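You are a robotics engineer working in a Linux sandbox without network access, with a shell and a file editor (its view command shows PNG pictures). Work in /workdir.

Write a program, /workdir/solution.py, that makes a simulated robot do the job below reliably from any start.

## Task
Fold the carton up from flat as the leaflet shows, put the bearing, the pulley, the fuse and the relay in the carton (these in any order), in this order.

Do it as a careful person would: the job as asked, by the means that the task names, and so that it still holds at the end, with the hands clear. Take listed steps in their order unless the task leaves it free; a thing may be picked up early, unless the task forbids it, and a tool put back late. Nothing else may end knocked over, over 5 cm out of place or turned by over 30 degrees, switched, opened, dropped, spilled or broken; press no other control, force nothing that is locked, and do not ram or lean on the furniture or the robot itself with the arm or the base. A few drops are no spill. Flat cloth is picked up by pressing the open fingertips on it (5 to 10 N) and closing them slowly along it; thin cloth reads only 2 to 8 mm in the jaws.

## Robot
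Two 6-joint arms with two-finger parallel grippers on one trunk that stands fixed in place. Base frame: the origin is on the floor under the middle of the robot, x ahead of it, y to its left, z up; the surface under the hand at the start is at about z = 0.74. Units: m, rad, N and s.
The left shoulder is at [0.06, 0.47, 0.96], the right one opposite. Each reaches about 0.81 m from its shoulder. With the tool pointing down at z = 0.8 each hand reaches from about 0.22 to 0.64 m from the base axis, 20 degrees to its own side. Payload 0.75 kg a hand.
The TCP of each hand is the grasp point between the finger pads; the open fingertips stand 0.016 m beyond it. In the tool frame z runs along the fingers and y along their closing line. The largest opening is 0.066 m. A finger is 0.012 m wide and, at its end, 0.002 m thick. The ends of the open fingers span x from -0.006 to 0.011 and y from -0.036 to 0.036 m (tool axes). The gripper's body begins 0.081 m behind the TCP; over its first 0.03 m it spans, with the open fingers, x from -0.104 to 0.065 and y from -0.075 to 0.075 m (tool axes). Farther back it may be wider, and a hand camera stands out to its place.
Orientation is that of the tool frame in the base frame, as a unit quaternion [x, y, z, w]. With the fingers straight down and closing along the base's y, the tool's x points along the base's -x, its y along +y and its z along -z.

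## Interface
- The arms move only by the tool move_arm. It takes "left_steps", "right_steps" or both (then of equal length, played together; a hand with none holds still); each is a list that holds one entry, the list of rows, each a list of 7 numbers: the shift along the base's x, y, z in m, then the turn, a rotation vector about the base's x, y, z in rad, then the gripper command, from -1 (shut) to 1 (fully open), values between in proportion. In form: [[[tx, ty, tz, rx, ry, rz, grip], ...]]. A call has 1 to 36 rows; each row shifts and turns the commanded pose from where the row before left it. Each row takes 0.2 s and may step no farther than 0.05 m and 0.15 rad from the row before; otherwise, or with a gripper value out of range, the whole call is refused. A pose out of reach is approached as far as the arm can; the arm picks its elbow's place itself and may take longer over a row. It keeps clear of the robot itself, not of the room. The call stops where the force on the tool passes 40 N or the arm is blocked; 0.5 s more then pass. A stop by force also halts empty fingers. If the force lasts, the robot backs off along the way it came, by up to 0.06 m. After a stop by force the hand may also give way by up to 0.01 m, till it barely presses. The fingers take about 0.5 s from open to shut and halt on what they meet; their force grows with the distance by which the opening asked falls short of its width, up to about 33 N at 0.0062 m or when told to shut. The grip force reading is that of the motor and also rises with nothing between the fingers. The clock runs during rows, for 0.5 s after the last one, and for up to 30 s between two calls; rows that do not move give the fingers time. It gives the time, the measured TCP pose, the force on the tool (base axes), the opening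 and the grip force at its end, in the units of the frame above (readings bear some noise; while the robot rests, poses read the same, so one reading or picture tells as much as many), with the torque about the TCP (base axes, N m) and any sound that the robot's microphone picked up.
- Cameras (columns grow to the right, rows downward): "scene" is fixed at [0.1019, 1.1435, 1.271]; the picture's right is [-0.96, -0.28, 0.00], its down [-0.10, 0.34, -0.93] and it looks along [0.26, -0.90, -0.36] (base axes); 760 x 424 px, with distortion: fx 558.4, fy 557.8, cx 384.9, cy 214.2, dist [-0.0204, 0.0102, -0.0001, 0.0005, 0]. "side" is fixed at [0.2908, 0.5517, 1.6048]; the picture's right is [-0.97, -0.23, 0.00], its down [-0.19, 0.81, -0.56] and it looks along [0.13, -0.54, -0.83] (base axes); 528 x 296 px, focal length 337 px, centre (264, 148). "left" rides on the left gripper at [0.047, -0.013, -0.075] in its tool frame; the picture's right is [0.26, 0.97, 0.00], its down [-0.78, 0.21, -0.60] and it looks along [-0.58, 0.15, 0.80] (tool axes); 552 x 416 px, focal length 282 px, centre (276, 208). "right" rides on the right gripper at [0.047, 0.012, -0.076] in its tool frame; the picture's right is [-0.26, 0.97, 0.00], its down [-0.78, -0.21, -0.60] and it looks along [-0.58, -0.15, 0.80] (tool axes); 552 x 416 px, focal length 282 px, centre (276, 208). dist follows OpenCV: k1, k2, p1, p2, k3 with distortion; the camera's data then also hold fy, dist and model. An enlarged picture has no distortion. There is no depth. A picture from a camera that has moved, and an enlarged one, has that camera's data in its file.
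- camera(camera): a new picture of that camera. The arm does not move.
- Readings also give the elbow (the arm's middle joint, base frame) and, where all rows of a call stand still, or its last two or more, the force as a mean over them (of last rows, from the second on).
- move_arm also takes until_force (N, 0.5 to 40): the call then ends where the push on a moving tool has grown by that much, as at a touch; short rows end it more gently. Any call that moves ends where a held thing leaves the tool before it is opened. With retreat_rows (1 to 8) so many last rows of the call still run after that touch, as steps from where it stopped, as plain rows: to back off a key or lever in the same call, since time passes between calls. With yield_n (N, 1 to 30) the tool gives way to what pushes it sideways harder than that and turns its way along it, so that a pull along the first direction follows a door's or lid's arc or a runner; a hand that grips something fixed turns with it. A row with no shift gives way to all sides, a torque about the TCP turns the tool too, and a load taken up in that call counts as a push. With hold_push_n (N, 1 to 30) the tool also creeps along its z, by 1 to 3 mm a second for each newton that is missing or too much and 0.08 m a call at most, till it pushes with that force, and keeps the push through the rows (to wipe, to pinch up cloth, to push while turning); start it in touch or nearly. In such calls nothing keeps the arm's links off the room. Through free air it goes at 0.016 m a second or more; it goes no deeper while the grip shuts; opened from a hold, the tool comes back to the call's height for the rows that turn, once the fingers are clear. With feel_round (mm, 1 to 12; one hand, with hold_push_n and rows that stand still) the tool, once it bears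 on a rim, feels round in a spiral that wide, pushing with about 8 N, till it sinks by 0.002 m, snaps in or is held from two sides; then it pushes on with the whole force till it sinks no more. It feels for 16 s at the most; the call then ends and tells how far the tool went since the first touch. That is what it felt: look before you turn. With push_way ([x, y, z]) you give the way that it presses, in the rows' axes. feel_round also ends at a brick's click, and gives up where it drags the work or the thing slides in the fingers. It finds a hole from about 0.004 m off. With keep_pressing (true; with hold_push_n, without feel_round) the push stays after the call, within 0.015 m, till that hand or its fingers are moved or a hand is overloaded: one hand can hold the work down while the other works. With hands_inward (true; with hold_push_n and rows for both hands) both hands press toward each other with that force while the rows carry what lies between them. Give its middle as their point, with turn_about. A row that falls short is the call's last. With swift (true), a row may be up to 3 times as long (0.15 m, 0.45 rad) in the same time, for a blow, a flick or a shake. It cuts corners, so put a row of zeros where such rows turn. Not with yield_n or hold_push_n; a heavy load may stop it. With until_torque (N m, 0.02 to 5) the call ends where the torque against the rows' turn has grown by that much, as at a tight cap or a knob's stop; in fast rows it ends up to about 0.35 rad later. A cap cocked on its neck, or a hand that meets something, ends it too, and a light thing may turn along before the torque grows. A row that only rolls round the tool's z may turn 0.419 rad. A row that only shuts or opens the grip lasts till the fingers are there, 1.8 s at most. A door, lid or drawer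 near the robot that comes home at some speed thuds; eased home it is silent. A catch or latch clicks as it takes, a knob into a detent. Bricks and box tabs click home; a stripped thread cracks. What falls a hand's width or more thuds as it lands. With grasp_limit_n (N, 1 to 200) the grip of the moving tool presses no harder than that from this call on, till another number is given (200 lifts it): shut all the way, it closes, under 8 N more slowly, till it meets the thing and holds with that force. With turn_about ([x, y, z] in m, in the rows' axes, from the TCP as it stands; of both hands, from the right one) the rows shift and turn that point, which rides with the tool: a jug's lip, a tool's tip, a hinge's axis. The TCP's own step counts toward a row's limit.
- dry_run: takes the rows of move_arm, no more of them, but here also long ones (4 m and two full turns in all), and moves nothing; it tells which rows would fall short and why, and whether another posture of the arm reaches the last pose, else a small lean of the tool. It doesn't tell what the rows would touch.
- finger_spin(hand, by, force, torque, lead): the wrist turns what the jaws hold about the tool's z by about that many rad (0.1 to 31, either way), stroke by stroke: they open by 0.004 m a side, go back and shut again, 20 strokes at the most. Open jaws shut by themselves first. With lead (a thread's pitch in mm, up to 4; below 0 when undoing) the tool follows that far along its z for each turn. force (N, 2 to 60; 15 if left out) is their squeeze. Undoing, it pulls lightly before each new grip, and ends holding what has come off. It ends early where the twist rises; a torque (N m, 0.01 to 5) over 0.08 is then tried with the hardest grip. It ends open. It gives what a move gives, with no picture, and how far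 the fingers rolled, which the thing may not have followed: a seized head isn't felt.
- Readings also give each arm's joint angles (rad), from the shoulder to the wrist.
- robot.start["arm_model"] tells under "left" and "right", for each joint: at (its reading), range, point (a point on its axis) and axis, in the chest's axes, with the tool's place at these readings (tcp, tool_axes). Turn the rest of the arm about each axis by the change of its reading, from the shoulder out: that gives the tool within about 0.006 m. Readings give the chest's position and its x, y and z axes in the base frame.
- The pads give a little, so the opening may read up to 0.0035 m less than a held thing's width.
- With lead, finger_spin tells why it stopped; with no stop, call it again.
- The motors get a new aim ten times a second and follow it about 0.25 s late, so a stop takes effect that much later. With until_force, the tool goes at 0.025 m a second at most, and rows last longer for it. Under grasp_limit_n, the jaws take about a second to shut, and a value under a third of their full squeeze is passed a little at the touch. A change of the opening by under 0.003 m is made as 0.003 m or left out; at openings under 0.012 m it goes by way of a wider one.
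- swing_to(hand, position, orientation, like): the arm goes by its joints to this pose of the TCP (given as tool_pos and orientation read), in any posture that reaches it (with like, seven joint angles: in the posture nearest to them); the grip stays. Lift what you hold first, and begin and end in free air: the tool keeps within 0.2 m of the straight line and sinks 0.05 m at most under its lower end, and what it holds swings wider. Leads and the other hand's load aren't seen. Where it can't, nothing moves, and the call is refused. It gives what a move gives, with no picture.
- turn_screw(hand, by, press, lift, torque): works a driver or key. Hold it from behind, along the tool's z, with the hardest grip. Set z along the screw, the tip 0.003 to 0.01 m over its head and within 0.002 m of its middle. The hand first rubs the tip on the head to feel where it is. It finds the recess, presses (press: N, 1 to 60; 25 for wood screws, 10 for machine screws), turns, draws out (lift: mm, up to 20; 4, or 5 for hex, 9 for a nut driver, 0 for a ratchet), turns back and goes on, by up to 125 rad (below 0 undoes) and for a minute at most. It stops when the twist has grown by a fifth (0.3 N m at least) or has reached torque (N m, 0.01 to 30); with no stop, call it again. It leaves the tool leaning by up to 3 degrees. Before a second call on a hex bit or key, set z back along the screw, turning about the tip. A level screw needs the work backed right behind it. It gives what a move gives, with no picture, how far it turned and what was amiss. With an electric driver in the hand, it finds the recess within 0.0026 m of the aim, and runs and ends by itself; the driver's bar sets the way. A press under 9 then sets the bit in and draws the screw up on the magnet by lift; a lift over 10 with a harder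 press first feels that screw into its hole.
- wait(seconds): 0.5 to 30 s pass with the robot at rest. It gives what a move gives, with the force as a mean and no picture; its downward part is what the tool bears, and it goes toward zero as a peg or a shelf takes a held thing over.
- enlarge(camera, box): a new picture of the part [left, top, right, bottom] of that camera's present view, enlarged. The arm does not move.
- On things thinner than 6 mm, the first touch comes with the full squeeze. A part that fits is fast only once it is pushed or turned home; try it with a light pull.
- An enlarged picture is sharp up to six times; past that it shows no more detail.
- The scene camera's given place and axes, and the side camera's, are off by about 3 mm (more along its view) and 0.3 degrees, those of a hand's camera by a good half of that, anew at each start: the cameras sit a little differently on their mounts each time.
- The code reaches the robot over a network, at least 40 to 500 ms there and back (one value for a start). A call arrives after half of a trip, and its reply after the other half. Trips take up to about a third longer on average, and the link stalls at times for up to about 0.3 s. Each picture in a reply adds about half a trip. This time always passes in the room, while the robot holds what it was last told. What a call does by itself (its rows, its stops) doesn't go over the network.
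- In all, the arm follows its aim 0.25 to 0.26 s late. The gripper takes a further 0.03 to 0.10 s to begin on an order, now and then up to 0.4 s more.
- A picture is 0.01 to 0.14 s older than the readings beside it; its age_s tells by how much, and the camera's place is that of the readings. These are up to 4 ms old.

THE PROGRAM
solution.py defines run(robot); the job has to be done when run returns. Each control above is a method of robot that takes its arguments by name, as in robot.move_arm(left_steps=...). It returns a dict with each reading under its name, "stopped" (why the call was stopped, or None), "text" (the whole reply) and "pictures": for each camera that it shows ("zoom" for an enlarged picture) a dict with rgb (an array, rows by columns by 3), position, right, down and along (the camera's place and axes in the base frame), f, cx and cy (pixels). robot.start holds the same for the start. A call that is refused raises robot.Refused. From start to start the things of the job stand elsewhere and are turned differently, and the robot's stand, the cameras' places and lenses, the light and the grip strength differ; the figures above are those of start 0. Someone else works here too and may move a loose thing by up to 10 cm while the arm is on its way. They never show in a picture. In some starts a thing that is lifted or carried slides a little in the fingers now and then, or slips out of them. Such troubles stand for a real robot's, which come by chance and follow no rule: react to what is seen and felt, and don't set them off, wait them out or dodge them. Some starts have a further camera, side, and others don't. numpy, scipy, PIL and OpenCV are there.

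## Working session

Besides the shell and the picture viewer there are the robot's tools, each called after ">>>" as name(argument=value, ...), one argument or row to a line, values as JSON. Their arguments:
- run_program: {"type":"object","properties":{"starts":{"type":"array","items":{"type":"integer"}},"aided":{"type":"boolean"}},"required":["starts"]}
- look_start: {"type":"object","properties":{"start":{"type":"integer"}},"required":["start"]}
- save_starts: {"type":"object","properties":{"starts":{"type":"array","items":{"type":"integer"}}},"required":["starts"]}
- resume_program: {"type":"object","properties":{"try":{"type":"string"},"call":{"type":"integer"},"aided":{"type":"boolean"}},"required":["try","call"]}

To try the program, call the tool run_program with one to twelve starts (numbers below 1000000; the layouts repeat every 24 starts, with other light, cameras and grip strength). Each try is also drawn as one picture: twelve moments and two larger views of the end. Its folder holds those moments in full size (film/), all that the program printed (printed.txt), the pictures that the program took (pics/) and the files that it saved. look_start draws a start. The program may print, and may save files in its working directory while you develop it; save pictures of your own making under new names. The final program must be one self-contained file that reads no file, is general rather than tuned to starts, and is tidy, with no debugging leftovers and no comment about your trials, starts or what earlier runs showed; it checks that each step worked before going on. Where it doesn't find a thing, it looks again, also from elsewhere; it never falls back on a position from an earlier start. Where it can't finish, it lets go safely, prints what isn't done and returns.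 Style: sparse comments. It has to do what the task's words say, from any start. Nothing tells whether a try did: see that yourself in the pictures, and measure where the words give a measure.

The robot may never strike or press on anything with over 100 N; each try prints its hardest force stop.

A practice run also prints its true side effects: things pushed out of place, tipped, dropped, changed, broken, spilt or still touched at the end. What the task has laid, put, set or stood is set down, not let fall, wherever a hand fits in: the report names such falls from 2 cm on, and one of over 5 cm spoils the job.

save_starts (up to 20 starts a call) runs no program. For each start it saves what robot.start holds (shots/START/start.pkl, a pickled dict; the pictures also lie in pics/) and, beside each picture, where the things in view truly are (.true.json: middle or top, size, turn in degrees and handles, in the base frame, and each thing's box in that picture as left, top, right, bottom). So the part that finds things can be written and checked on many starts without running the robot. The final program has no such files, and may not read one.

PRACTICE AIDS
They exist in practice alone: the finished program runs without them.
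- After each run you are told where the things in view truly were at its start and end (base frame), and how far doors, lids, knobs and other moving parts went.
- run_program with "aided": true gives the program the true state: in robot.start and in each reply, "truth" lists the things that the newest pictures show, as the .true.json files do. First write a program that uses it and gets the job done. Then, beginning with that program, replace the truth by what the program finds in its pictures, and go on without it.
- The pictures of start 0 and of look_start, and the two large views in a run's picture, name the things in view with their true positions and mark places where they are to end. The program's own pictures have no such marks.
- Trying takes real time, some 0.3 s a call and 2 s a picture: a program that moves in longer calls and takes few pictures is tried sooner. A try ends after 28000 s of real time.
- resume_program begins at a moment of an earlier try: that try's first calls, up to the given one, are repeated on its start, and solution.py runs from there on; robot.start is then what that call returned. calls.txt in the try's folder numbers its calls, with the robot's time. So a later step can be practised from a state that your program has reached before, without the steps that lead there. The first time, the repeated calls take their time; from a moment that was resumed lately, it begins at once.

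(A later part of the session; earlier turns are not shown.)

```bash
cd /workdir; cat src/a_base.py src/c_robot.py src/d_bench.py
```

```text
"""Folds a roll-end tray carton from its flat blank and puts four parts in it."""
import itertools
import re

import cv2
import numpy as np
from scipy.ndimage import map_coordinates
from scipy.optimize import least_squares
from scipy.spatial.transform import Rotation

X, Y, Z = np.eye(3)
NONE = np.zeros(3)
TABLE = 0.74
OPEN = 0.066
THICK = 0.003
SIDES = (-1, 1)
ALOFT = np.array([-np.inf, -np.inf, TABLE + 0.125])
STAY = (None, None, None)
CELL = 0.004
GRID = np.array([[(x, y, TABLE) for y in np.arange(-0.7, 0.7, CELL)] for x in np.arange(0.12, 0.86, CELL)])


class Setback(Exception):
    """A step did not go as planned."""


def sin(degrees):
    return np.sin(np.radians(degrees))


def cos(degrees):
    return np.cos(np.radians(degrees))


def tan(degrees):
    return np.tan(np.radians(degrees))


def norm(vector):
    return float(np.linalg.norm(vector))


def unit(vector):
    return np.asarray(vector, float) / max(norm(vector), 1e-9)


def turn(vector):
    return Rotation.from_rotvec(vector).as_matrix()


def turn_of(matrix):
    return Rotation.from_matrix(matrix).as_rotvec()


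def tool_axes(along, closing):
    z = unit(along)
    y = unit(closing - (closing @ z) * z)
    return np.column_stack([np.cross(y, z), y, z])


def facing(heading, lean):
    """Fingers down and closing across the heading; the hand, with its camera behind it, leans back by this much."""
    return tool_axes(-Z + tan(lean) * heading, np.cross(Z, heading))


def fingertip(axes, width, finger):
    """From the TCP to the end of the finger on the side of the vector `finger`, or to the middle."""
    side = 0 if finger is None else np.sign(axes[:, 1] @ finger)
    return axes @ [0.003, side * width / 2, 0.016]


def tip_at(point, axes, width, finger=None):
    return point - fingertip(axes, width, finger), axes, width


class Arm:
    """Kinematics of one arm, and commands that allow for its soft, sticky joints."""

    JOINTS = [0, 1, 3, 4, 5, 6]
    STICTION = np.array([1.7, 0, 6, 2.5, 3.8, 2.5]) / 1000
    LOADED_STICTION = np.array([0, 0.75, 0, 0, 0, 0])
    STIFFNESS = np.array([90, 250, 270, 60, 90, 10.0])
    SAG = np.array([0, 2.26, 2.05, 2.5, 3, 0]) / 1000
    MOST_LOAD = np.array([0.05, 0.012, 0.012, 0.02, 0.02, 0.02])

    def __init__(self, start, name):
        model = start["arm_model"][name]
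        chest, origin = np.array(start["chest axes"]).T, np.array(start["chest position"])
        self.name, self.side = name, 1 if name == "right" else -1
        self.home = np.array(model["at"])[self.JOINTS]
        self.limits = np.array(model["range"])[self.JOINTS]
        self.points = np.array(model["point"])[self.JOINTS] @ chest.T + origin
        self.axes = np.array([unit(chest @ model["axis"][j]) for j in self.JOINTS])
        self.tcp = chest @ model["tcp"] + origin
        self.tool = Rotation.from_matrix(chest @ np.array(model["tool_axes"]).T).as_matrix()
        self.offset, self.mount = np.zeros(6), np.zeros(6)
        self.bias, self.heading = np.zeros(6), np.zeros(6)
        self.relax()
        self.read(start)
        self.halt(OPEN)

    def halt(self, width):
        """At the start and after a stop, the arm is told to stay where it is."""
        self.aim, self.width, self.command = self.q.copy(), width, self.forward(self.q - self.sag(self.q))[:2]

    def read(self, reply):
        position = np.array(reply[self.name + "_tool_pos"])
        axes = Rotation.from_quat(reply[self.name + "_orientation"]).as_matrix()
        self.reading = position, axes
        self.opening = reply[self.name + "_opening"]
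        self.force = np.array(reply[self.name + "_ft_force"])
        # The pose reads finer than the joint angles do.
        q = np.array(reply[self.name + "_joint angles"])[self.JOINTS]
        p, r, jacobian, _ = self.forward(q)
        weight = np.repeat([1e4, 1e3], 3)
        a, miss = jacobian * weight[:, None], np.r_[position - p, turn_of(axes @ r.T)] * weight
        self.q = q + np.linalg.solve(a.T @ a + np.eye(6) / 0.002 ** 2, a.T @ miss)

    def forward(self, q):
        r, t, axes, points = np.eye(3), NONE, [], []
        for axis, point, step in zip(self.axes, self.points, turn(self.axes * (q - self.home)[:, None])):
            axes.append(r @ axis)
            points.append(r @ point + t)
            r, t = r @ step, t + r @ (point - step @ point)
        p, axes, points = r @ self.tcp + t, np.array(axes), np.array(points)
        return p, r @ self.tool, np.vstack([np.cross(axes, p - points).T, axes.T]), points

    def inverse(self, position, axes, q):
        weight = np.repeat([1, 0.2], 3)
        for _ in range(60):
            p, r, jacobian, _ = self.forward(q + self.offset)
            a, miss = jacobian * weight[:, None], np.r_[position - p, turn_of(axes @ r.T)] * weight
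            if norm(miss) < 1e-4:
                break
            step = np.linalg.solve(a.T @ a + 1e-4 * np.eye(6), a.T @ miss)
            q = np.clip(q + step / max(1, abs(step).max() / 0.3), *self.limits.T)
        if norm(miss) > 1e-3:
            raise Setback(f"the {self.name} hand does not reach {np.round(position, 2)}")
        return q

    def sag(self, q):
        p, r, jacobian, points = self.forward(q)
        torque = np.zeros(6)
        for mass, centre, n in (0.8, points[1:3].mean(0), 2), (0.9, points[3], 3), (0.9, p - 0.11 * r[:, 2], 6):
            torque[:n] += np.sum(jacobian[3:].T[:n] * np.cross(centre - points[:n], -9.81 * mass * Z), 1)
        return torque * self.SAG

    def pose(self):
        return self.forward(self.q + self.offset)[:2]

    def target(self):
        return self.forward(self.aim + self.offset)[:2]

    def tip(self, finger=None):
        position, axes = self.pose()
        return position + fingertip(axes, self.opening, finger)

    def away(self, point):
        return unit((point - self.points[1]) * [1, 1, 0])

    def span(self, point):
        return norm((point - self.points[1])[:2])

    def stretch(self, position, axes):
        """Distance from the shoulder to the wrist at this pose of the tool."""
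        return norm(position - 0.2 * axes[:, 2] - self.points[1])

    def relax(self):
        self.push, self.load, self.holding = NONE, np.zeros(6), False

    def learn(self, moved):
        """Makes up for the miss after a move in free air. A gross one means that the robot has changed its command."""
        if norm(self.pose()[0] - self.target()[0]) > 0.009:
            self.command = self.command_for(self.q)
        else:
            self.bias += 0.2 * moved * np.clip(self.aim - self.q, -0.008, 0.008)

    def strain(self):
        """Leans harder into a load that holds the hand back."""
        self.load = np.clip(self.load + 0.5 * (self.aim - self.q), -self.MOST_LOAD, self.MOST_LOAD)

    def plan(self, way, step, swing):
        """Joint angles and openings along straight lines through (position, axes, width); None keeps one."""
        (p, r), q, width, stations = self.target(), self.aim, self.width, []
        for position, axes, wanted in way:
            position, axes = p if position is None else position, r if axes is None else axes
            wanted, twist = width if wanted is None else wanted, turn_of(axes @ r.T)
            n = max(1, int(np.ceil(max(norm(position - p) / step, norm(twist) / swing) - 1e-6)))
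            for t in np.arange(1, n + 1) / n:
                q = self.inverse(p + t * (position - p), turn(t * twist) @ r, q)
                stations.append((q, width + t * (wanted - width)))
            p, r, width = position, axes, wanted
        return stations

    def effort(self, q):
        return self.forward(q)[2][:3].T @ self.push / self.STIFFNESS

    def command_for(self, q):
        """The pose to ask for so that the arm, heading as it is, comes to q and pushes with self.push there."""
        sag = self.sag(q)
        stiction = (self.STICTION + self.LOADED_STICTION * abs(sag)) * self.heading
        return self.forward(q + stiction + self.effort(q) + self.bias + self.load - sag)[:2]

    def commands(self, stations):
        last, poses = self.aim.copy(), []
        for q, _ in stations:
            moved = abs(q - last) > 0.0015
            self.heading[moved], last[moved] = np.sign(q - last)[moved], q[moved]
            poses.append(self.command_for(q))
        return poses


def sidewise(arm, u, lean, tilt=0):
    """Fingers down and closing across the carton; the hand leans to its own end, and by tilt away from the robot."""
    v = np.cross(Z, u)
    return tool_axes(-Z - arm.side * tan(lean) * u - tan(tilt) / cos(lean) * v, -arm.side * v)


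def endwise(arm, u, lean, tilt=0):
    """As sidewise, but closing along the carton."""
    return tool_axes(-Z - arm.side * tan(lean) * u - tan(tilt) * np.cross(Z, u), -u)


def aimed_at(point, axes, distance, width=OPEN):
    """The pose from which the hand's camera sees the point clear of the fingers."""
    return point - axes @ (distance * unit([-0.27, 0, 0.96]) + [0.047, 0, -0.075]), axes, width


class Rig:
    """Both arms and their cameras."""

    def __init__(self, robot):
        self.robot = robot
        self.left, self.right = self.arms = Arm(robot.start, "left"), Arm(robot.start, "right")
        self.clicks, self.views = 0, {}

    def other(self, arm):
        return self.left if arm is self.right else self.right

    def take(self, reply):
        for arm in self.arms:
            arm.read(reply)
        self.views.clear()
        self.clicks += sum(line.count("click") for line in reply["text"].split("\n") if line.startswith("heard"))
        return reply

    def view(self, arm):
        return View(self.robot.camera(camera=arm.name)["pictures"][arm.name], arm)

    def move(self, ways, step=0.035, swing=0.12, free=False, carrying=False):
        """Moves each arm of `ways` along its way. In free air the arms learn how far they miss."""
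        before = {arm: arm.q.copy() for arm in ways}
        plans = {arm: arm.plan(ways.get(arm, [STAY]), step, swing) for arm in self.arms if arm in ways or arm.holding}
        length = max(map(len, plans.values()))
        plans = {arm: plan + plan[-1:] * (length - len(plan)) for arm, plan in plans.items()}
        poses = {arm: arm.commands(plan) for arm, plan in plans.items()}
        done = 0
        while done < length:
            done = self.send(plans, poses, done, carrying)
        for arm in ways if free else ():
            arm.learn(abs(arm.q - before[arm]) > 0.01)

    def travel(self, goals, carrying=False):
        """Takes each hand up, over and down to its goal, a list of poses."""
        ways = {}
        for arm, way in goals.items():
            arm.relax()
            (here, axes), (there, turned, width) = arm.target(), way[0]
            ways[arm] = [(np.maximum(here, ALOFT), axes, None), (np.maximum(there, ALOFT), turned, width), *way, STAY]
        self.move(ways, free=True, carrying=carrying)

    def send(self, plans, poses, first, carrying):
        """Plays as many stations from `first` on as one call takes; gives the next one to play."""
        rows, stations = {arm: [] for arm in plans}, []
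        for index in range(first, len(next(iter(plans.values())))):
            steps = {arm: np.r_[poses[arm][index][0] - arm.command[0], turn_of(poses[arm][index][1] @ arm.command[1].T)]
                     for arm in plans}
            n = int(np.ceil(max(max(norm(s[:3]) / 0.049, norm(s[3:]) / 0.148, 0.1) for s in steps.values())))
            if len(stations) + n > 36:
                break
            stations += [index] * n
            for arm, step in steps.items():
                arm.command, (arm.aim, arm.width) = poses[arm][index], plans[arm][index]
                rows[arm] += [[*map(float, step / n), float(np.clip(2 * arm.width / OPEN - 1, -1, 1))]] * n
        try:
            reply = self.take(self.robot.move_arm(**{arm.name + "_steps": [rows[arm]] for arm in rows}))
        except self.robot.Refused as refusal:
            raise Setback(f"a move was refused: {refusal}")
        reason = reply["stopped"]
        if not reason:
            return stations[-1] + 1
        row = re.search(r"row (\d+)", reason)
        reached = stations[min(int(row.group(1)), len(stations)) - 1] if row else first
        for arm in self.arms:
            if arm in plans or arm.name in reason:
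                arm.halt(plans[arm][reached][1] if arm in plans else arm.width)
        # Card that brushes both fingers passes for a held thing.
        if "left the tool" in reason and not carrying:
            return reached
        raise Setback(reason.split(";")[0])

    def touch_down(self, poses, force):
        """Lowers the hands to these poses and pushes down till the force reads this much; the push stays on."""
        ways = {arm: [pose] for arm, pose in poses.items()}
        while ways:
            for arm in ways:
                arm.push = arm.push - np.clip(force - arm.force[2], 2.5, 5) * Z
            self.move(ways, step=0.005)
            ways = {arm: [STAY] for arm in ways if arm.force[2] < force - 2 and norm(arm.push) < 45}
        for arm in poses:
            if arm.force[2] < 0.6 * force:
                raise Setback("a fingertip found nothing to stand on")
            position, axes = arm.target()
            standing = arm.inverse(np.r_[position[:2], arm.pose()[0][2]], axes, arm.aim)
            arm.aim, arm.load, arm.push = standing, arm.aim + arm.effort(arm.aim) - standing, NONE


class Sighting:
    """Where one hand's camera saw the flat blank, in the camera's own axes, and how surely."""

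    def __init__(self, carton, view, state, matches):
        (axes, *_), (origin, *_) = carton.frames(state)
        panel, points, pixels, normal = matches
        self.view, self.mark = view, points.mean(0)
        middle = origin + axes @ self.mark
        self.seen = view.axes.T @ (middle - view.position), view.axes.T @ axes
        spokes = carton.placed(state, panel, points) - middle
        shown = [view.project(middle + view.axes @ nudge[:3] + spokes @ turn(view.axes @ nudge[3:]).T)
                 for nudge in 1e-5 * np.eye(7, 6, -1)]
        slope = np.sum((np.array(shown[1:]) - shown[0]) * normal, 2) / 1.5e-5
        covariance = np.linalg.inv(slope @ slope.T) + np.diag([7e-4] * 3 + [2e-3] * 3) ** 2
        self.weight = np.linalg.inv(np.linalg.cholesky(covariance))

    def misfit(self, axes, origin):
        view = self.view
        return self.weight @ np.r_[self.seen[0] - view.axes.T @ (origin + axes @ self.mark - view.position),
                                   turn_of(self.seen[1] @ axes.T @ view.axes)]


def calibrate(arms, carton, sightings):
    """Finds the joints' zero errors, the cameras' seats and the blank's pose that agree with all sightings."""
    spread = np.tile([0.025, 0.015, 0.015, 0.04, 0.03, 0.03] + [0.0012] * 3 + [0.003] * 3, len(arms))

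    def errors(guess):
        state = {**carton.state, **dict(zip(carton.POSE, guess[:3] * [0.01, 0.01, 1] + pose))}
        (axes, *_), (origin, *_) = carton.frames(state)
        for arm, values in zip(arms, (guess[3:] * spread).reshape(-1, 12)):
            arm.offset, arm.mount = values[:6], values[6:]
        for s in sightings:
            s.view.place(s.view.arm.offset, s.view.arm.mount)
        return state, np.array([s.misfit(axes, origin) for s in sightings]).reshape(-1, 6)

    pose = np.array([carton[key] for key in carton.POSE])
    fit = least_squares(lambda guess: np.r_[errors(guess)[1].ravel(), guess[3:], guess[:3] / 2],
                        np.zeros(3 + len(spread)), loss="soft_l1", f_scale=2, ftol=1e-4)
    carton.state, misses = errors(fit.x)
    return np.linalg.norm(misses, axis=1)


class Bench:
    """The robot and what it knows of the things on its table."""

    def __init__(self, robot):
        self.robot, self.rig, self.carton, self.table_edge = robot, Rig(robot), Carton(), None

    def look_pose(self, arm, lean=25):
        end = self.carton.point(arm.side * 0.17, 0, 0)
        end[:2] = np.clip(end[0], 0.37, 0.47), -arm.side * np.clip(-arm.side * end[1], 0.14, 0.26)
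        return aimed_at(end, sidewise(arm, -Y, lean), 0.25)

    def clear_for(self, arm):
        """Takes the other hand out of the middle of the table."""
        other = self.rig.other(arm)
        if -other.side * other.target()[0][1] < 0.16:
            self.rig.travel({other: [self.look_pose(other)]})

    def withdraw(self):
        """Opens the hands a little and takes them clear, by turns in case they are in each other's way."""
        waiting = sorted(self.rig.arms, key=lambda arm: arm.holding)
        for arm in waiting * 4:
            if arm not in waiting:
                continue
            try:
                arm.relax()
                position, axes = arm.pose()
                if position[2] < ALOFT[2] - 0.01:
                    loose, back = min(arm.opening + 0.012, OPEN), position - 0.03 * axes[:, 2]
                    self.rig.move({arm: [(position, axes, loose), STAY, STAY, (back, None, None)]})
                self.rig.travel({arm: [self.look_pose(arm)]})
                waiting.remove(arm)
            except Setback:
                continue

    def insist(self, what, step, *arguments, tries=5):
        """Tries the step till it works; tells whether it did."""
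        for _ in range(tries):
            try:
                step(*arguments)
                return True
            except Setback as setback:
                print(f"Trying to {what}: {setback}.")
                self.withdraw()
        return False

    def find_blank(self):
        """Finds the flat blank, and from it how the arms' readings are off."""
        rig, carton, sightings = self.rig, self.carton, []
        scene = View(self.robot.camera(camera="scene")["pictures"]["scene"])
        state = carton.search_pose([scene], {**carton.state, "x": 0.45, "y": 0, "yaw": 0}, 0.2, 90, 0.02)
        state = carton.search_pose([scene], state, 0.024, 8, 0.008)
        carton.state = carton.refine([scene], state, carton.POSE, (5, 3, 2))[0]
        freedom = {**carton.POSE, "z": 0.02, "roll": 5, "pitch": 5}
        for hold, lean, back, distance in ((sidewise, 25, 0, 0.25), (endwise, 40, 0, 0.24), (endwise, 12, 0.06, 0.21),
                                           (sidewise, 10, 0, 0.19), (sidewise, 35, 0.06, 0.3)):
            ends = {arm: np.minimum(carton.point(arm.side * 0.17, 0, 0), [0.47, 1, 1]) - back * X for arm in rig.arms}
            for arm, end in ends.items():
                end[1] = -arm.side * max(-arm.side * end[1], 0.14)
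            rig.travel({arm: [aimed_at(end, hold(arm, -Y, lean), distance)] for arm, end in ends.items()})
            for view in map(rig.view, rig.arms):
                state = carton.search_pose([view], carton.state, 0.07, 12, 0.01)
                state, (matches,), share = carton.refine([view], state, freedom, (24, 16, 10, 6, 4, 3))
                if share > 0.8 and len(matches[0]) > 60:
                    sightings.append(Sighting(carton, view, state, matches))
            misses = calibrate(rig.arms, carton, sightings)
        sightings = [s for s, miss in zip(sightings, misses) if miss < 5]
        if len(sightings) < len(misses):
            calibrate(rig.arms, carton, sightings)
        if min(sum(s.view.arm is arm for s in sightings) for arm in rig.arms) < 3:
            raise Setback("the blank was not seen alike from all sides")

    def look(self, arms, *doubts):
        """Brings the carton's pose up to date, and the creases in doubt; each doubt lists the settings to try."""
        rig, views = self.rig, []
        for lean in 25, 8:
            if views or not set(arms) <= set(rig.views):
                rig.travel({arm: [self.look_pose(arm, lean)] for arm in arms})
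                rig.views = {arm: rig.view(arm) for arm in arms}
            views += [rig.views[arm].within(self.table_edge) for arm in arms]
            if self.carton.fit(views, doubts, held=any(arm.holding for arm in rig.arms)):
                return
        raise Setback("the carton is not where it was looked for")
```

```bash
cd /workdir; cat src/f_parts.py src/g_run.py
```

```text
class Packer:
    """Finds the parts, keeps them out of the way of the folding, and sets them in the carton."""

    SLOTS = {"bearing": (-0.053, -0.033), "pulley": (-0.053, 0.033), "relay": (0.002, 0), "fuse": (0.057, 0)}
    SIGHTS = ([(0.3, 0.36), (0.44, 0.44), (0.58, 0.3)],
              [(0.22, 0.3), (0.4, 0.22), (0.36, 0.56), (0.56, 0.5), (0.68, 0.28)])

    def __init__(self, bench):
        self.bench, self.rig, self.carton = bench, bench.rig, bench.carton
        self.parts, self.table = parts(), np.zeros(GRID.shape[:2], bool)

    def nearer(self, point):
        return self.rig.left if point[1] > 0 else self.rig.right

    def views(self, points, distance):
        axes = {arm: facing(arm.away(p), np.interp(arm.span(p), [0.4, 0.7], [0, 32])) for arm, p in points.items()}
        self.rig.travel({arm: [aimed_at(points[arm], axes[arm], distance)] for arm in points})
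        return [self.rig.view(arm) for arm in points]

    def glance(self, points, distance):
        """What each hand's camera shows around its point: a list of (part, score, place, yaw)."""
        finds = []
        for view in self.views(points, distance):
            self.table |= (view.kind_at(GRID) < 0) & view.near()
            finds += [(part, *fit) for part, fit in spot_parts(view, self.parts).items()]
        return finds

    def survey(self, sights):
        finds = [find for x, y in sights
                 for find in self.glance({arm: np.array([x, -arm.side * y, TABLE]) for arm in self.rig.arms}, 0.3)]
        return sorted(finds, key=lambda find: -find[1])

    def confirm(self, part, place):
        """Looks from close by, where one part is not taken for another."""
        arm = self.nearer(place)
        self.bench.clear_for(arm)
        for _ in range(3):
            finds = [find for find in self.glance({arm: place}, 0.21) if find[0] is part]
            if not finds:
                return False
            if norm(finds[0][2] - place) < 0.025:
                part.place, part.yaw = finds[0][2:]
                return True
            place = finds[0][2]
        return False

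    def locate(self, part):
        if part.place is not None and self.confirm(part, part.place):
            return
        for sights in self.SIGHTS:
            for place in [find[2] for find in self.survey(sights) if find[0] is part][:3]:
                if self.confirm(part, place):
                    return
        raise Setback(f"the {part.name} is not to be seen")

    def explore(self):
        for part, _, place, yaw in reversed(self.survey(self.SIGHTS[0])):
            part.place, part.yaw = place, yaw
        cover = self.table.sum(1)
        self.bench.table_edge = GRID[np.argmax(cover > 0.25 * cover.max()), 0, 0]

    @staticmethod
    def upright(arm, point, heading, give=0):
        """Tool axes that close across the heading and lean no more than it takes to reach the point; and that lean.
        The heading turns toward the lean by `give` times as much, which keeps the fingers level."""
        away, shy = arm.away(point), np.interp(point[0], [0.2, 0.28], [25, 0])
        across = np.degrees(np.arctan2(np.cross(heading, away)[2], heading @ away))
        for lean in range(0, 45, 2):
            axes = facing(turn(np.radians(np.clip(across, -give * lean, give * lean)) * Z) @ heading, 0)
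            axes = turn(np.radians(lean) * np.cross(away, Z) + np.radians(shy) * Y) @ axes
            if arm.stretch(point + 0.016 * Z, axes) < np.interp(lean, [8, 24], [0.575, 0.592]):
                break
        return axes, lean + shy

    def grip(self, part):
        """The arm for the part, its pose around it, and how far it leans there."""
        arm = self.nearer(part.place)
        away, along = arm.away(part.place), np.array([cos(part.yaw), sin(part.yaw), 0])
        axes, lean = self.upright(arm, part.place, away if part.round else np.sign(along @ away) * along, 0.9)
        height = 0.007 + OPEN / 2 * abs(axes[2, 1])
        return arm, tip_at(part.place + 0.014 * Z + axes[:, 2] * (height - 0.014) / axes[2, 2], axes, OPEN), lean

    def pick(self, part):
        rig, (arm, (position, axes, _), _) = self.rig, self.grip(part)
        rig.travel({arm: [(position - 0.045 * axes[:, 2], axes, OPEN)]})
        rig.move({arm: [(position, None, None), STAY]}, 0.012)
        rig.move({arm: [(None, None, 0)] * 5})
        if not 0.02 < arm.opening < OPEN - 0.004:
            raise Setback(f"the jaws missed the {part.name}")
        return arm, position, axes

    def set_down(self, arm, part, position, axes, height):
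        """Carries the part at this height of the TCP, lowers it till it stands, and lets go."""
        rig, level = self.rig, TABLE + height
        try:
            rig.move({arm: [(np.r_[arm.target()[0][:2], level], None, None)]}, 0.02, carrying=True)
            rig.move({arm: [(np.r_[position[:2], level], axes, None), STAY]}, 0.03, free=True, carrying=True)
            # A part that has slid down in the jaws stands early.
            for above in 0.028, 0.018, 0.008:
                rig.move({arm: [(position + above * Z, None, None)]}, 0.015, carrying=True)
                if arm.force[2] > 14:
                    break
            if arm.opening < 0.02:
                raise Setback(f"the {part.name} slipped out")
            rig.touch_down({arm: STAY}, 14)
        finally:
            part.place = np.r_[arm.tip()[:2], TABLE]
        if arm.pose()[0][2] > position[2] + 0.032:
            raise Setback(f"the {part.name} came down on something")
        arm.relax()
        rig.move({arm: [STAY] * 2 + [(None, None, min(arm.opening + 0.011, OPEN))] * 4})
        rig.move({arm: [(np.r_[arm.target()[0][:2], level], None, None)]}, 0.02)

    def take_to(self, part, goal, height):
        """Picks the part up and sets it down where goal(arm, position, axes) says; failing that, where it was."""
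        arm, position, axes = self.pick(part)
        try:
            self.set_down(arm, part, *goal(arm, position, axes), height)
        except Setback:
            if arm.width == 0 and arm.opening > 0.02:
                arm.relax()
                self.set_down(arm, part, position, axes, height)
            raise

    def parking_place(self, part):
        arm, x, y = self.nearer(part.place), GRID[..., 0], GRID[..., 1]
        span = np.linalg.norm((GRID - arm.points[1])[..., :2], axis=-1)
        handy = (-arm.side * y > 0.42) & (x > 0.31) & (span < 0.53)
        for room in 0.065, 0.05, 0.04:
            free = GRID[handy & (around(self.table, room) > 0.96) & (self.gap(part) > room + 0.05)]
            if len(free):
                return free[np.linalg.norm(free - part.place, axis=1).argmin()]
        raise Setback(f"there is no room for the {part.name}")

    def park(self, part):
        shift = self.parking_place(part) - part.place
        self.take_to(part, lambda arm, position, axes: (position + shift, axes), 0.07)

    def move_aside(self, part):
        for _ in range(3):
            self.locate(part)
            if abs(part.place[1]) > 0.37 or part.place[0] > max(0.61, self.bench.table_edge + 0.31):
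                return
            self.park(part)
        raise Setback(f"the {part.name} is still in the way")

    def gap(self, part, points=GRID):
        """Distance of the points from the other parts."""
        places = [other.place for other in self.parts if other is not part and other.place is not None]
        return np.min([np.linalg.norm(points - place, axis=-1) for place in places or [NONE]], 0)

    def lies_inside(self, part):
        """Looks into the carton, if that is where the part was let go. Only its top keeps its colour there."""
        if part.place is None or norm(part.place - self.carton.point(0, 0, 0)) > 0.16:
            return False
        for arm in self.nearer(part.place), self.rig.other(self.nearer(part.place)):
            self.bench.clear_for(arm)
            view, = self.views({arm: self.carton.point(arm.side * 0.02, 0, 0)}, 0.24)
            pixels = view.project(GRID + (part.body[:, 2].max() - 0.002) * Z)
            top = view.sample(colours(view)[part.colour], pixels) > 0.3
            share = around(top, 0.02) * (self.carton.holds(GRID) & (self.gap(part) > 0.038))
            if share.max() > 0.5:
                part.place = GRID[np.unravel_index(share.argmax(), share.shape)]
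                return True
        return False

    def room_for(self, part):
        """The part's own place in the carton or, if another has fallen there, the roomiest one."""
        own = self.carton.point(*self.SLOTS[part.name], 0)
        spots = GRID[(abs(self.carton.local(GRID)[..., :2]) < [0.055, 0.028]).all(-1)]
        return own if self.gap(part, own) > 0.04 else spots[self.gap(part, spots).argmax()]

    def follow_carton(self, arm):
        """Looks where the carton is now; what lies in it has gone along."""
        carton = self.carton
        packed = {p: carton.local(p.place) for p in self.parts if p.place is not None and carton.holds(p.place)}
        self.bench.look([arm])
        for part, spot in packed.items():
            part.place = carton.point(*spot)

    def pack(self, part):
        def slot(arm, position, axes):
            self.follow_carton(self.rig.other(arm))
            point = self.room_for(part) + 0.01 * Z
            axes = self.upright(arm, point, self.carton.v)[0]
            return tip_at(point, axes, 0)[:2]

        for _ in range(4):
            if self.lies_inside(part):
                return
            self.locate(part)
            if self.carton.holds(part.place):
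                return
            if self.grip(part)[2] > 8:
                self.park(part)
            else:
                self.take_to(part, slot, 0.125)
        raise Setback(f"the {part.name} is still outside")


def do_job(bench, packer):
    """Gives the steps that are left undone."""
    folding = Folder(bench).steps()
    packing = [(f"put the {part.name} in the carton", packer.pack, part) for part in packer.parts]
    if not (bench.insist("find the blank", bench.find_blank) and bench.insist("look over the table", packer.explore)):
        return folding + packing
    for part in packer.parts:
        bench.insist(f"move the {part.name} aside", packer.move_aside, part, tries=3)
    for index, step in enumerate(folding):
        if not bench.insist(*step):
            return folding[index:] + packing
    for step in packing:
        bench.insist(*step)
    # Packing a part again only looks, if it still lies in the carton.
    return [step for step in packing if not bench.insist(*step, tries=2)]


def run(robot):
    bench = Bench(robot)
    undone = do_job(bench, Packer(bench))
    bench.withdraw()
    if undone:
        print("Not done: " + "; ".join(step[0] for step in undone) + ".")
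    else:
        print("The carton is folded and holds all four parts.")
```

```bash
cd /workdir; cat src/b_vision.py
```

```text
class View:
    """A picture with its camera, and its pixels sorted into card (1), table (-1) and the rest (0)."""

    def __init__(self, picture, arm=None):
        self.picture, self.arm = picture, arm
        self.position = np.array(picture["position"])
        self.axes = np.column_stack([picture["right"], picture["down"], picture["along"]])
        if arm:
            position, axes = arm.reading
            self.q, self.on_tool = arm.q.copy(), (axes.T @ (self.position - position), axes.T @ self.axes)
            self.place(arm.offset, arm.mount)
        self.rgb = cv2.GaussianBlur(picture["rgb"].astype(np.float32), (0, 0), 0.8)
        red, blue, self.light = self.rgb[..., 0], self.rgb[..., 2], self.rgb.max(2)
        self.warmth = red - blue
        chroma = cv2.GaussianBlur(self.warmth / (red + blue + 10), (0, 0), 0.7)
        lit = self.light > 55
        cool = lit & (chroma < np.percentile(chroma[lit], 5) + 0.1)
        # Overexposure takes the colour out.
        self.chroma = chroma - min(np.median(chroma[cool]), -0.03) + np.interp(red, [240, 252], [0, 0.09])
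        self.level = np.median(self.light[cool])
        card = (self.chroma > np.where(self.light > 0.62 * self.level, 0.28, 0.45)) & (self.light > 0.25 * self.level)
        self.open = 1 - self.fingers() if arm else np.ones(card.shape, np.uint8)
        self.kind = (card - ((self.chroma < 0.13) & (self.light > 0.3 * self.level)) * 1.0) * self.open
        self.telling = abs(self.kind)

    def fingers(self):
        (position, axes), half = self.arm.pose(), self.arm.opening / 2
        corners = np.array([*itertools.product((-0.002, 0.01), (half - 0.001, half + 0.003), [0.017]),
                            *itertools.product((-0.028, 0.026), (half + 0.003, half + 0.033), [-0.056])])
        mask = np.zeros(self.light.shape, np.uint8)
        for side in SIDES:
            pixels = self.project(position + corners * (1, side, 1) @ axes.T)
            cv2.fillConvexPoly(mask, cv2.convexHull(np.int32(pixels)), 1)
        return cv2.dilate(mask, np.ones((7, 7)))

    def place(self, offset, mount):
        position, axes = self.arm.forward(self.q + offset)[:2]
        self.position = position + axes @ (self.on_tool[0] + mount[:3])
        self.axes = axes @ turn(mount[3:]) @ self.on_tool[1]

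    def project(self, points):
        c, local = self.picture, (points - self.position) @ self.axes
        depth = np.maximum(local[..., 2], 0.01)
        x, y = local[..., 0] / depth, local[..., 1] / depth
        if "dist" in c:
            k1, k2, p1, p2, k3 = c["dist"]
            r = np.minimum(x * x + y * y, 1.5)
            gain = 1 + r * (k1 + r * (k2 + r * k3))
            x, y = x * gain + 2 * p1 * x * y + p2 * (r + 2 * x * x), y * gain + 2 * p2 * x * y + p1 * (r + 2 * y * y)
        return np.stack([c["cx"] + c["f"] * x, c["cy"] + c.get("fy", c["f"]) * y], -1) - 0.5

    def ground(self, pixel, height):
        """The point at this height over the table that a hand's camera shows at the pixel."""
        c = self.picture
        ray = (pixel + 0.5 - [c["cx"], c["cy"]]) / c["f"] @ self.axes[:, :2].T + self.axes[:, 2]
        return self.position + ray * (TABLE + height - self.position[2]) / np.minimum(ray[..., 2:], -0.01)

    def within(self, edge):
        """The floor before the table's edge is coloured much like card, so an outline may be lost on it."""
        self.telling[self.ground(np.indices(self.kind.shape)[::-1].transpose(1, 2, 0), 0)[..., 0] < edge + 0.004] = 0
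        return self

    @staticmethod
    def sample(image, pixels, order=0, outside=0.0):
        return map_coordinates(image, [pixels[..., 1], pixels[..., 0]], order=order, cval=outside)

    def card_ends(self, inside, outside):
        """Whether card at the first pixels gives way to table or to shade at the second."""
        darker = self.sample(self.light, outside) < 0.5 * self.sample(self.light, inside)
        shade = darker & (self.sample(self.open, outside) > 0)
        return (self.sample(self.kind, inside) > 0) & ((self.sample(self.kind, outside) < 0) | shade)

    def kind_at(self, points):
        return self.sample(self.kind, self.project(points))

    def near(self):
        return np.linalg.norm(GRID - self.position, axis=-1) < 0.55

    def cover(self, polygons):
        mask = np.zeros(self.light.shape, np.uint8)
        for corners in polygons:
            cv2.fillPoly(mask, [np.clip(self.project(corners), -4000, 4000).round().astype(np.int32)], 1)
        return mask


def blank_panels():
    """name: (parent, a point of the crease, its axis, outline), in mm along the blank (u) and across it (v)."""
    def both(half):
        return half + [(u, -v) for u, v in half[::-1]]

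    panels = {"base": (None, (0, 0), Z, both([(-118, 77), (118, 77)]))}
    for sv in SIDES:
        panels["wall", sv] = ("base", (0, 77 * sv), sv * X,
                              np.array([(-114.7, 77), (-114.7, 133.8), (114.7, 133.8), (114.7, 77)]) * (1, sv))
        for su in SIDES:
            ear = [(114.7, 78.5), (114.7, 131.8), (162, 129), (186.5, 116.5), (186.5, 83), (182, 78.5)]
            panels["ear", su, sv] = (("wall", sv), (114.7 * su, 0), -su * Y, np.array(ear) * (su, sv))
    for su in SIDES:
        parent = "base"
        inner = [(182.6, 72.7), (238, 70.3), (238, 54), (241, 53), (241, 27), (238, 26)]
        for name, half in (("outer", [(118, 78.5), (175.3, 78.5)]), ("top", [(175.3, 73), (182.6, 72.7)]),
                           ("inner", inner)):
            panels[name, su] = (parent, (half[0][0] * su, 0), -su * Y, np.array(both(half)) * (su, 1))
            parent = name, su
    return panels


def between(crease, low, high):
    return [{crease: angle} for angle in range(low, high + 1, 5)]


def end_shapes(side):
    """Ways in which an end may stand, the last of them closed."""
    curls = [(bend - max(bend - 60, 0) / 2, max(bend - 60, 0) / 2) for bend in range(0, 151, 6)]
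    shapes = [(outer, *curl) for outer in range(0, 67, 6) for curl in curls] + [(90, 85, 95)]
    return [dict(zip([("outer", side), ("top", side), ("inner", side)], shape)) for shape in shapes]


class Carton:
    """The carton's pose and crease angles (m and degrees), fitted to its outline in pictures.
    Its u points to the robot's right and its v away from the robot."""

    PANELS = blank_panels()
    POSE = {"x": 1.0, "y": 1.0, "yaw": 300.0}

    def __init__(self):
        self.state = dict.fromkeys(["x", "y", "yaw", "z", "roll", "pitch"] + list(self.PANELS), 0.0)
        self.corners = [np.c_[np.array(p[3]) / 1000, np.zeros(len(p[3]))] for p in self.PANELS.values()]
        marks = []
        for index, corners in enumerate(self.corners):
            following = np.roll(corners, -1, 0)
            sense = np.sign(np.cross(corners, following)[:, 2].sum())
            for a, b in zip(corners, following):
                n = int(norm(b - a) / 0.005) if norm(b - a) > 0.008 else 0
                marks += [(index, a + (k + 0.5) / n * (b - a), sense * np.cross(unit(b - a), Z)) for k in range(n)]
        self.panel, self.marks, self.outward = map(np.array, zip(*marks))

    def __getitem__(self, key):
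        return self.state[key]

    @property
    def u(self):
        return np.array([sin(self["yaw"]), -cos(self["yaw"]), 0])

    @property
    def v(self):
        return np.cross(Z, self.u)

    def point(self, u, v, height):
        return np.array([self["x"], self["y"], TABLE + height]) + u * self.u + v * self.v

    def local(self, point):
        return (point - self.point(0, 0, 0)) @ np.column_stack([self.u, self.v, Z])

    def holds(self, point):
        return (abs(self.local(point)[..., :2]) < [0.1, 0.066]).all(-1)

    def frames(self, state):
        frames = {None: (turn(np.radians([state["roll"], state["pitch"], 0])) @ turn(np.radians(state["yaw"] - 90) * Z),
                         np.array([state["x"], state["y"], TABLE + THICK / 2 + state["z"]]))}
        folds = turn([np.radians(state[name]) * panel[2] for name, panel in self.PANELS.items()])
        for fold, (name, (parent, crease, _, _)) in zip(folds, self.PANELS.items()):
            (r, t), crease = frames[parent], np.array([*crease, 0]) / 1000
            frames[name] = r @ fold, t + r @ (crease - fold @ crease)
        return tuple(map(np.array, zip(*list(frames.values())[1:])))

    def polygons(self, state):
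        return [corners @ r.T + t for corners, r, t in zip(self.corners, *self.frames(state))]

    def placed(self, state, panel, points):
        r, t = self.frames(state)
        return np.einsum("nij,nj->ni", r[panel], points) + t[panel]

    def probes(self, state, margin, every=1):
        """Points just inside and just outside the panels' edges."""
        panel, marks, out = self.panel[::every], self.marks[::every], self.outward[::every] * margin
        return self.placed(state, np.r_[panel, panel], np.r_[marks - out, marks + out]).reshape(2, -1, 3)

    @staticmethod
    def support(views, probes):
        total = 0
        for view in views:
            inside, outside = view.project(probes)
            total = total + (np.minimum(view.sample(view.kind, inside), 0) + view.card_ends(inside, outside)).sum(-1)
        return total

    def search_pose(self, views, state, reach, swing, step):
        shifts = np.array([(x, y, 0) for x, y in itertools.product(np.arange(-reach, reach + 1e-6, step), repeat=2)])
        best = -np.inf, state
        for yaw in state["yaw"] + np.linspace(-swing, swing, 2 * int(np.ceil(swing / step / 300)) + 1):
            probes = self.probes({**state, "yaw": yaw}, step, 2)
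            score = self.support(views, probes[:, None] + shifts[:, None]) - np.linalg.norm(shifts, axis=1) * 20
            x, y, _ = shifts[score.argmax()]
            if score.max() > best[0]:
                best = score.max(), {**state, "x": state["x"] + x, "y": state["y"] + y, "yaw": yaw}
        return best[1]

    def search_creases(self, views, state, choices):
        """The state with the best of these settings of its creases."""
        trials = [{**state, **choice} for choice in choices]
        score = self.support(views, np.stack([self.probes(trial, 0.004) for trial in trials], 1))
        return trials[np.argmax(score - [sum(abs(c[key] - state[key]) for key in c) / 25 for c in choices])]

    def find_edges(self, view, state, reach):
        """Matches for the outline's marks: panel, point on it, pixel, normal. Also the count in clear view."""
        r = self.frames(state)[0][self.panel]
        middle, out = self.placed(state, self.panel, self.marks), np.einsum("nij,nj->ni", r, self.outward)
        facing = np.sign(np.sum(r[..., 2] * (view.position - middle), 1))
        cut_seen = np.sum(out * (view.position - middle), 1) > 0
        rise = (facing * np.where(cut_seen, 0.3, 1) * THICK / 2)[:, None]
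        points = middle + rise * r[..., 2]
        pixels = view.project(points)
        along = view.project(points + 1e-3 * np.cross(r[..., 2], out)) - pixels
        normal = along[:, ::-1] * (1, -1) / np.maximum(np.linalg.norm(along, axis=1, keepdims=True), 1e-6)
        normal *= np.sign(np.sum(normal * (view.project(points + 1e-3 * out) - pixels), 1))[:, None]
        outline = view.sample(view.cover(self.polygons(state)), pixels + 3 * normal, outside=1) == 0
        shifts = np.arange(-reach, reach + 0.1, 0.25)

        def line(shift):
            return pixels[:, None] + (shifts + shift)[:, None] * normal[:, None]

        drop = view.sample(view.warmth, line(-1), 1) - view.sample(view.warmth, line(1), 1)
        drop *= view.card_ends(line(-3), line(4.5))
        best = (drop * np.exp(-0.5 * (shifts / reach) ** 2)).argmax(1)
        good = outline & (drop.max(1) > 8) & (best > 0) & (best < len(shifts) - 1)
        telling = view.sample(view.telling, pixels - 3 * normal) * view.sample(view.telling, pixels + 4 * normal)
        matches = self.panel, self.marks + rise * Z, pixels + shifts[best, None] * normal, normal
        return [m[good] for m in matches], int((outline & (telling > 0) | good).sum())

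    def misfit(self, view, state, matches):
        panel, points, pixels, normal = matches
        return np.sum((view.project(self.placed(state, panel, points)) - pixels) * normal, 1)

    def refine(self, views, state, freedom, reaches):
        """The best state, with each key of `freedom` held about that near to where it is; matches; their share."""
        start, scale = np.array([state[key] for key in freedom]), np.array(list(freedom.values()))
        size = np.array([0.001 if key in ("x", "y", "z") else 1.0 for key in freedom])

        def changed(step):
            return {**state, **dict(zip(freedom, start + step * size))}

        def errors(step):
            now = changed(step)
            return np.concatenate([self.misfit(v, now, m) for v, (m, _) in zip(views, found)])

        step = np.zeros(len(start))
        for reach in reaches:
            found = [self.find_edges(view, changed(step), reach) for view in views]
            for _ in range(3):
                miss = errors(step)
                slope = np.array([errors(step + 0.05 * e) - miss for e in np.eye(len(step))]).T / 0.05
                weight, prior = 0.15 / (1 + (miss / max(0.7, reach / 5)) ** 2), (size / scale) ** 2
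                step = step - np.linalg.solve((slope.T * weight) @ slope + np.diag(prior),
                                              (slope.T * weight) @ miss + prior * step)
        close = int((abs(errors(step)) < 1.5).sum())
        return changed(step), [m for m, _ in found], close / max(60, sum(n for _, n in found))

    def fit(self, views, doubts, held):
        """Takes the pose and the creases in doubt from the views, if they agree with an outline."""
        creases = {key: 20 for choices in doubts for key in choices[0]}
        slack = {**dict.fromkeys(list(self.PANELS)[1:], 3), **creases, "z": 0.001, "roll": 0.4, "pitch": 0.4}
        for reach, swing in [(0, 0)] * held + [(0.02, 8), (0.13, 45)]:
            state, pose = self.state, self.POSE if reach else {"x": 0.0004, "y": 0.0004, "yaw": 0.2}
            for again in False, True:
                for choices in doubts:
                    state = self.search_creases(views, state, choices)
                if reach and not again:
                    state = self.search_pose(views, state, reach, swing, 0.01)
                    state = self.refine(views, state, self.POSE, (16, 8, 5))[0]
            state, _, share = self.refine(views, state, {**pose, **slack}, (8, 5, 3, 3))
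            if share > 0.7:
                self.state.update({key: state[key] for key in [*self.POSE, *creases]})
                return True
        return False


def disc(radius, *heights):
    return np.array([(radius * cos(a), radius * sin(a), h) for a in range(0, 360, 15) for h in heights]) / 1000


def block(length, width, *heights):
    return np.array(list(itertools.product((-length / 2, length / 2), (-width / 2, width / 2), heights))) / 1000


def around(image, radius):
    """Means over discs of GRID."""
    n = round(radius / CELL)
    kernel = np.hypot(*np.mgrid[-n:n + 1, -n:n + 1]) <= n
    return cv2.filter2D(image.astype(np.float32), -1, kernel / kernel.sum())


class Part:
    """A loose part: its body, what may stick out of that, and where it was last seen."""

    def __init__(self, name, colour, body, trim):
        self.name, self.colour, self.body, self.trim = name, colour, body, trim
        self.round = len(body) > 8
        self.place, self.yaw = None, 0.0

    def match(self, view, evidence, place, yaw, reach):
        """How well the silhouette fits near this place, and where."""
        body, trim = (view.project(place + shape @ turn(np.radians(yaw) * Z).T) for shape in (self.body, self.trim))
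        middle = place + self.body.mean(0)
        scale = view.picture["f"] / norm(middle - view.position)
        half, reach, centre = int(0.065 * scale), int(reach * scale), view.project(middle)
        mask = np.zeros((2, 2 * half + 1, 2 * half + 1), np.uint8)
        for layer, pixels in zip(mask, (body, trim)):
            corners = np.int32(np.clip(pixels - centre + half, -999, 999) * 16)
            cv2.fillConvexPoly(layer, cv2.convexHull(corners), 1, shift=4)
        depth, gap = (cv2.distanceTransform(m, cv2.DIST_L2, 3) for m in (mask[0], 1 - mask[0]))
        inside = mask[0] * np.where(depth < 0.005 * scale, 1, 0.3)
        rim = (gap > 1.5) & (gap < 1.5 + 0.006 * scale) & (mask[1] == 0)
        template = (inside / inside.sum() - rim / max(rim.sum(), 1)).astype(np.float32) / 2
        size = 2 * (half + reach) + 1
        crop = cv2.warpAffine(evidence, np.c_[np.eye(2), half + reach - centre], (size, size))
        _, score, _, best = cv2.minMaxLoc(cv2.matchTemplate(crop, template, cv2.TM_CCORR))
        return score, view.ground(centre + best - reach, middle[2] - TABLE) - self.body.mean(0), yaw

    def fit(self, view, evidence, place):
        best = 0, place, 0
        for turns, reach in (range(0, 180, 15), 0.016), (range(-9, 10, 3), 0.006):
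            fits = [self.match(view, evidence, best[1], best[2] + t, reach) for t in ([0] if self.round else turns)]
            best = max(fits, key=lambda fit: fit[0])
        # The bearing's dark seal tells it from the pulley.
        band, rim = (np.median(view.sample(view.light, view.project(best[1] + disc(r, 20.5)), 1)) for r in (17.5, 22))
        mistaken = self.round and (band < 0.7 * rim) != (self.name == "bearing")
        return best[0] - 0.3 * mistaken, *best[1:]


def parts():
    return [Part("bearing", "pale", disc(23.5, 20.5), disc(24.5, 0, 20)),
            Part("pulley", "pale", np.r_[disc(25, 20), disc(14, 31)], disc(26, 0, 20)),
            Part("relay", "blue", block(43, 34, 0, 32), block(76, 34, 0, 32)),
            Part("fuse", "pale", block(50, 40, 0, 29), block(82, 17, 10, 19))]


def colours(view):
    """How far each pixel of a hand's camera speaks for a blue part and for a pale one. The fingers say nothing."""
    dark = (view.light < 0.62 * view.level) & (view.chroma > 0.08)
    blue = np.interp(view.chroma, [-0.14, -0.07, 0.08, 0.12, 0.3, 0.38], [1, -1, -1, 0.2, 0.2, -0.7])
    blue = cv2.morphologyEx(np.where(dark, 0.2, blue), cv2.MORPH_CLOSE, np.ones((7, 7)))
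    pale = np.interp(view.chroma, [0.06, 0.12, 0.3, 0.38], [-1, 1, 1, -1])
    patches = cv2.connectedComponents(cv2.morphologyEx(np.uint8(dark), cv2.MORPH_OPEN, np.ones((5, 5))))[1]
    clear = ~(np.isin(patches, patches[-1]) & (patches > 0))
    return {"blue": np.float32(blue * clear), "pale": np.float32(pale * clear)}


def spot_parts(view, parts):
    """{part: (score, place, yaw)} for those that this view of a hand's camera shows on the table."""
    found = {}
    for colour, evidence in colours(view).items():
        above = view.sample(evidence, view.project(GRID + 0.018 * Z)) > 0.3
        promise = (around(above, 0.02) - 1.4 * around(above, 0.056)) * view.near()
        for _ in range(10):
            cell = np.unravel_index(promise.argmax(), promise.shape)
            if promise[cell] < 0.15:
                break
            promise[np.linalg.norm(GRID - GRID[cell], axis=-1) < 0.04] = 0
            fits = {p: p.fit(view, evidence, GRID[cell]) for p in parts if p.colour == colour}
            part = max(fits, key=lambda p: fits[p][0])
            if fits[part][0] > found.get(part, [0.66 if colour == "pale" else 0.52])[0]:
                found[part] = fits[part]
    return found
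```

```bash
cd /workdir; cat src/[a-z]_*.py > solution.py; python3 -m py_compile solution.py && awk 'length>120' solution.py | wc -l; python3 -m pyflakes solution.py 2>&1 | head; grep -n -i "truth\|open(\|pickle\|imwrite\|VERBOSE" solution.py; mkdir -p old/v77; cp src/*.py solution.py old/v77/; md5sum solution.py
```

```text
0
python3.13: No module named pyflakes
5be2302f9a5db132d0b52d547c1eef11  solution.py
```

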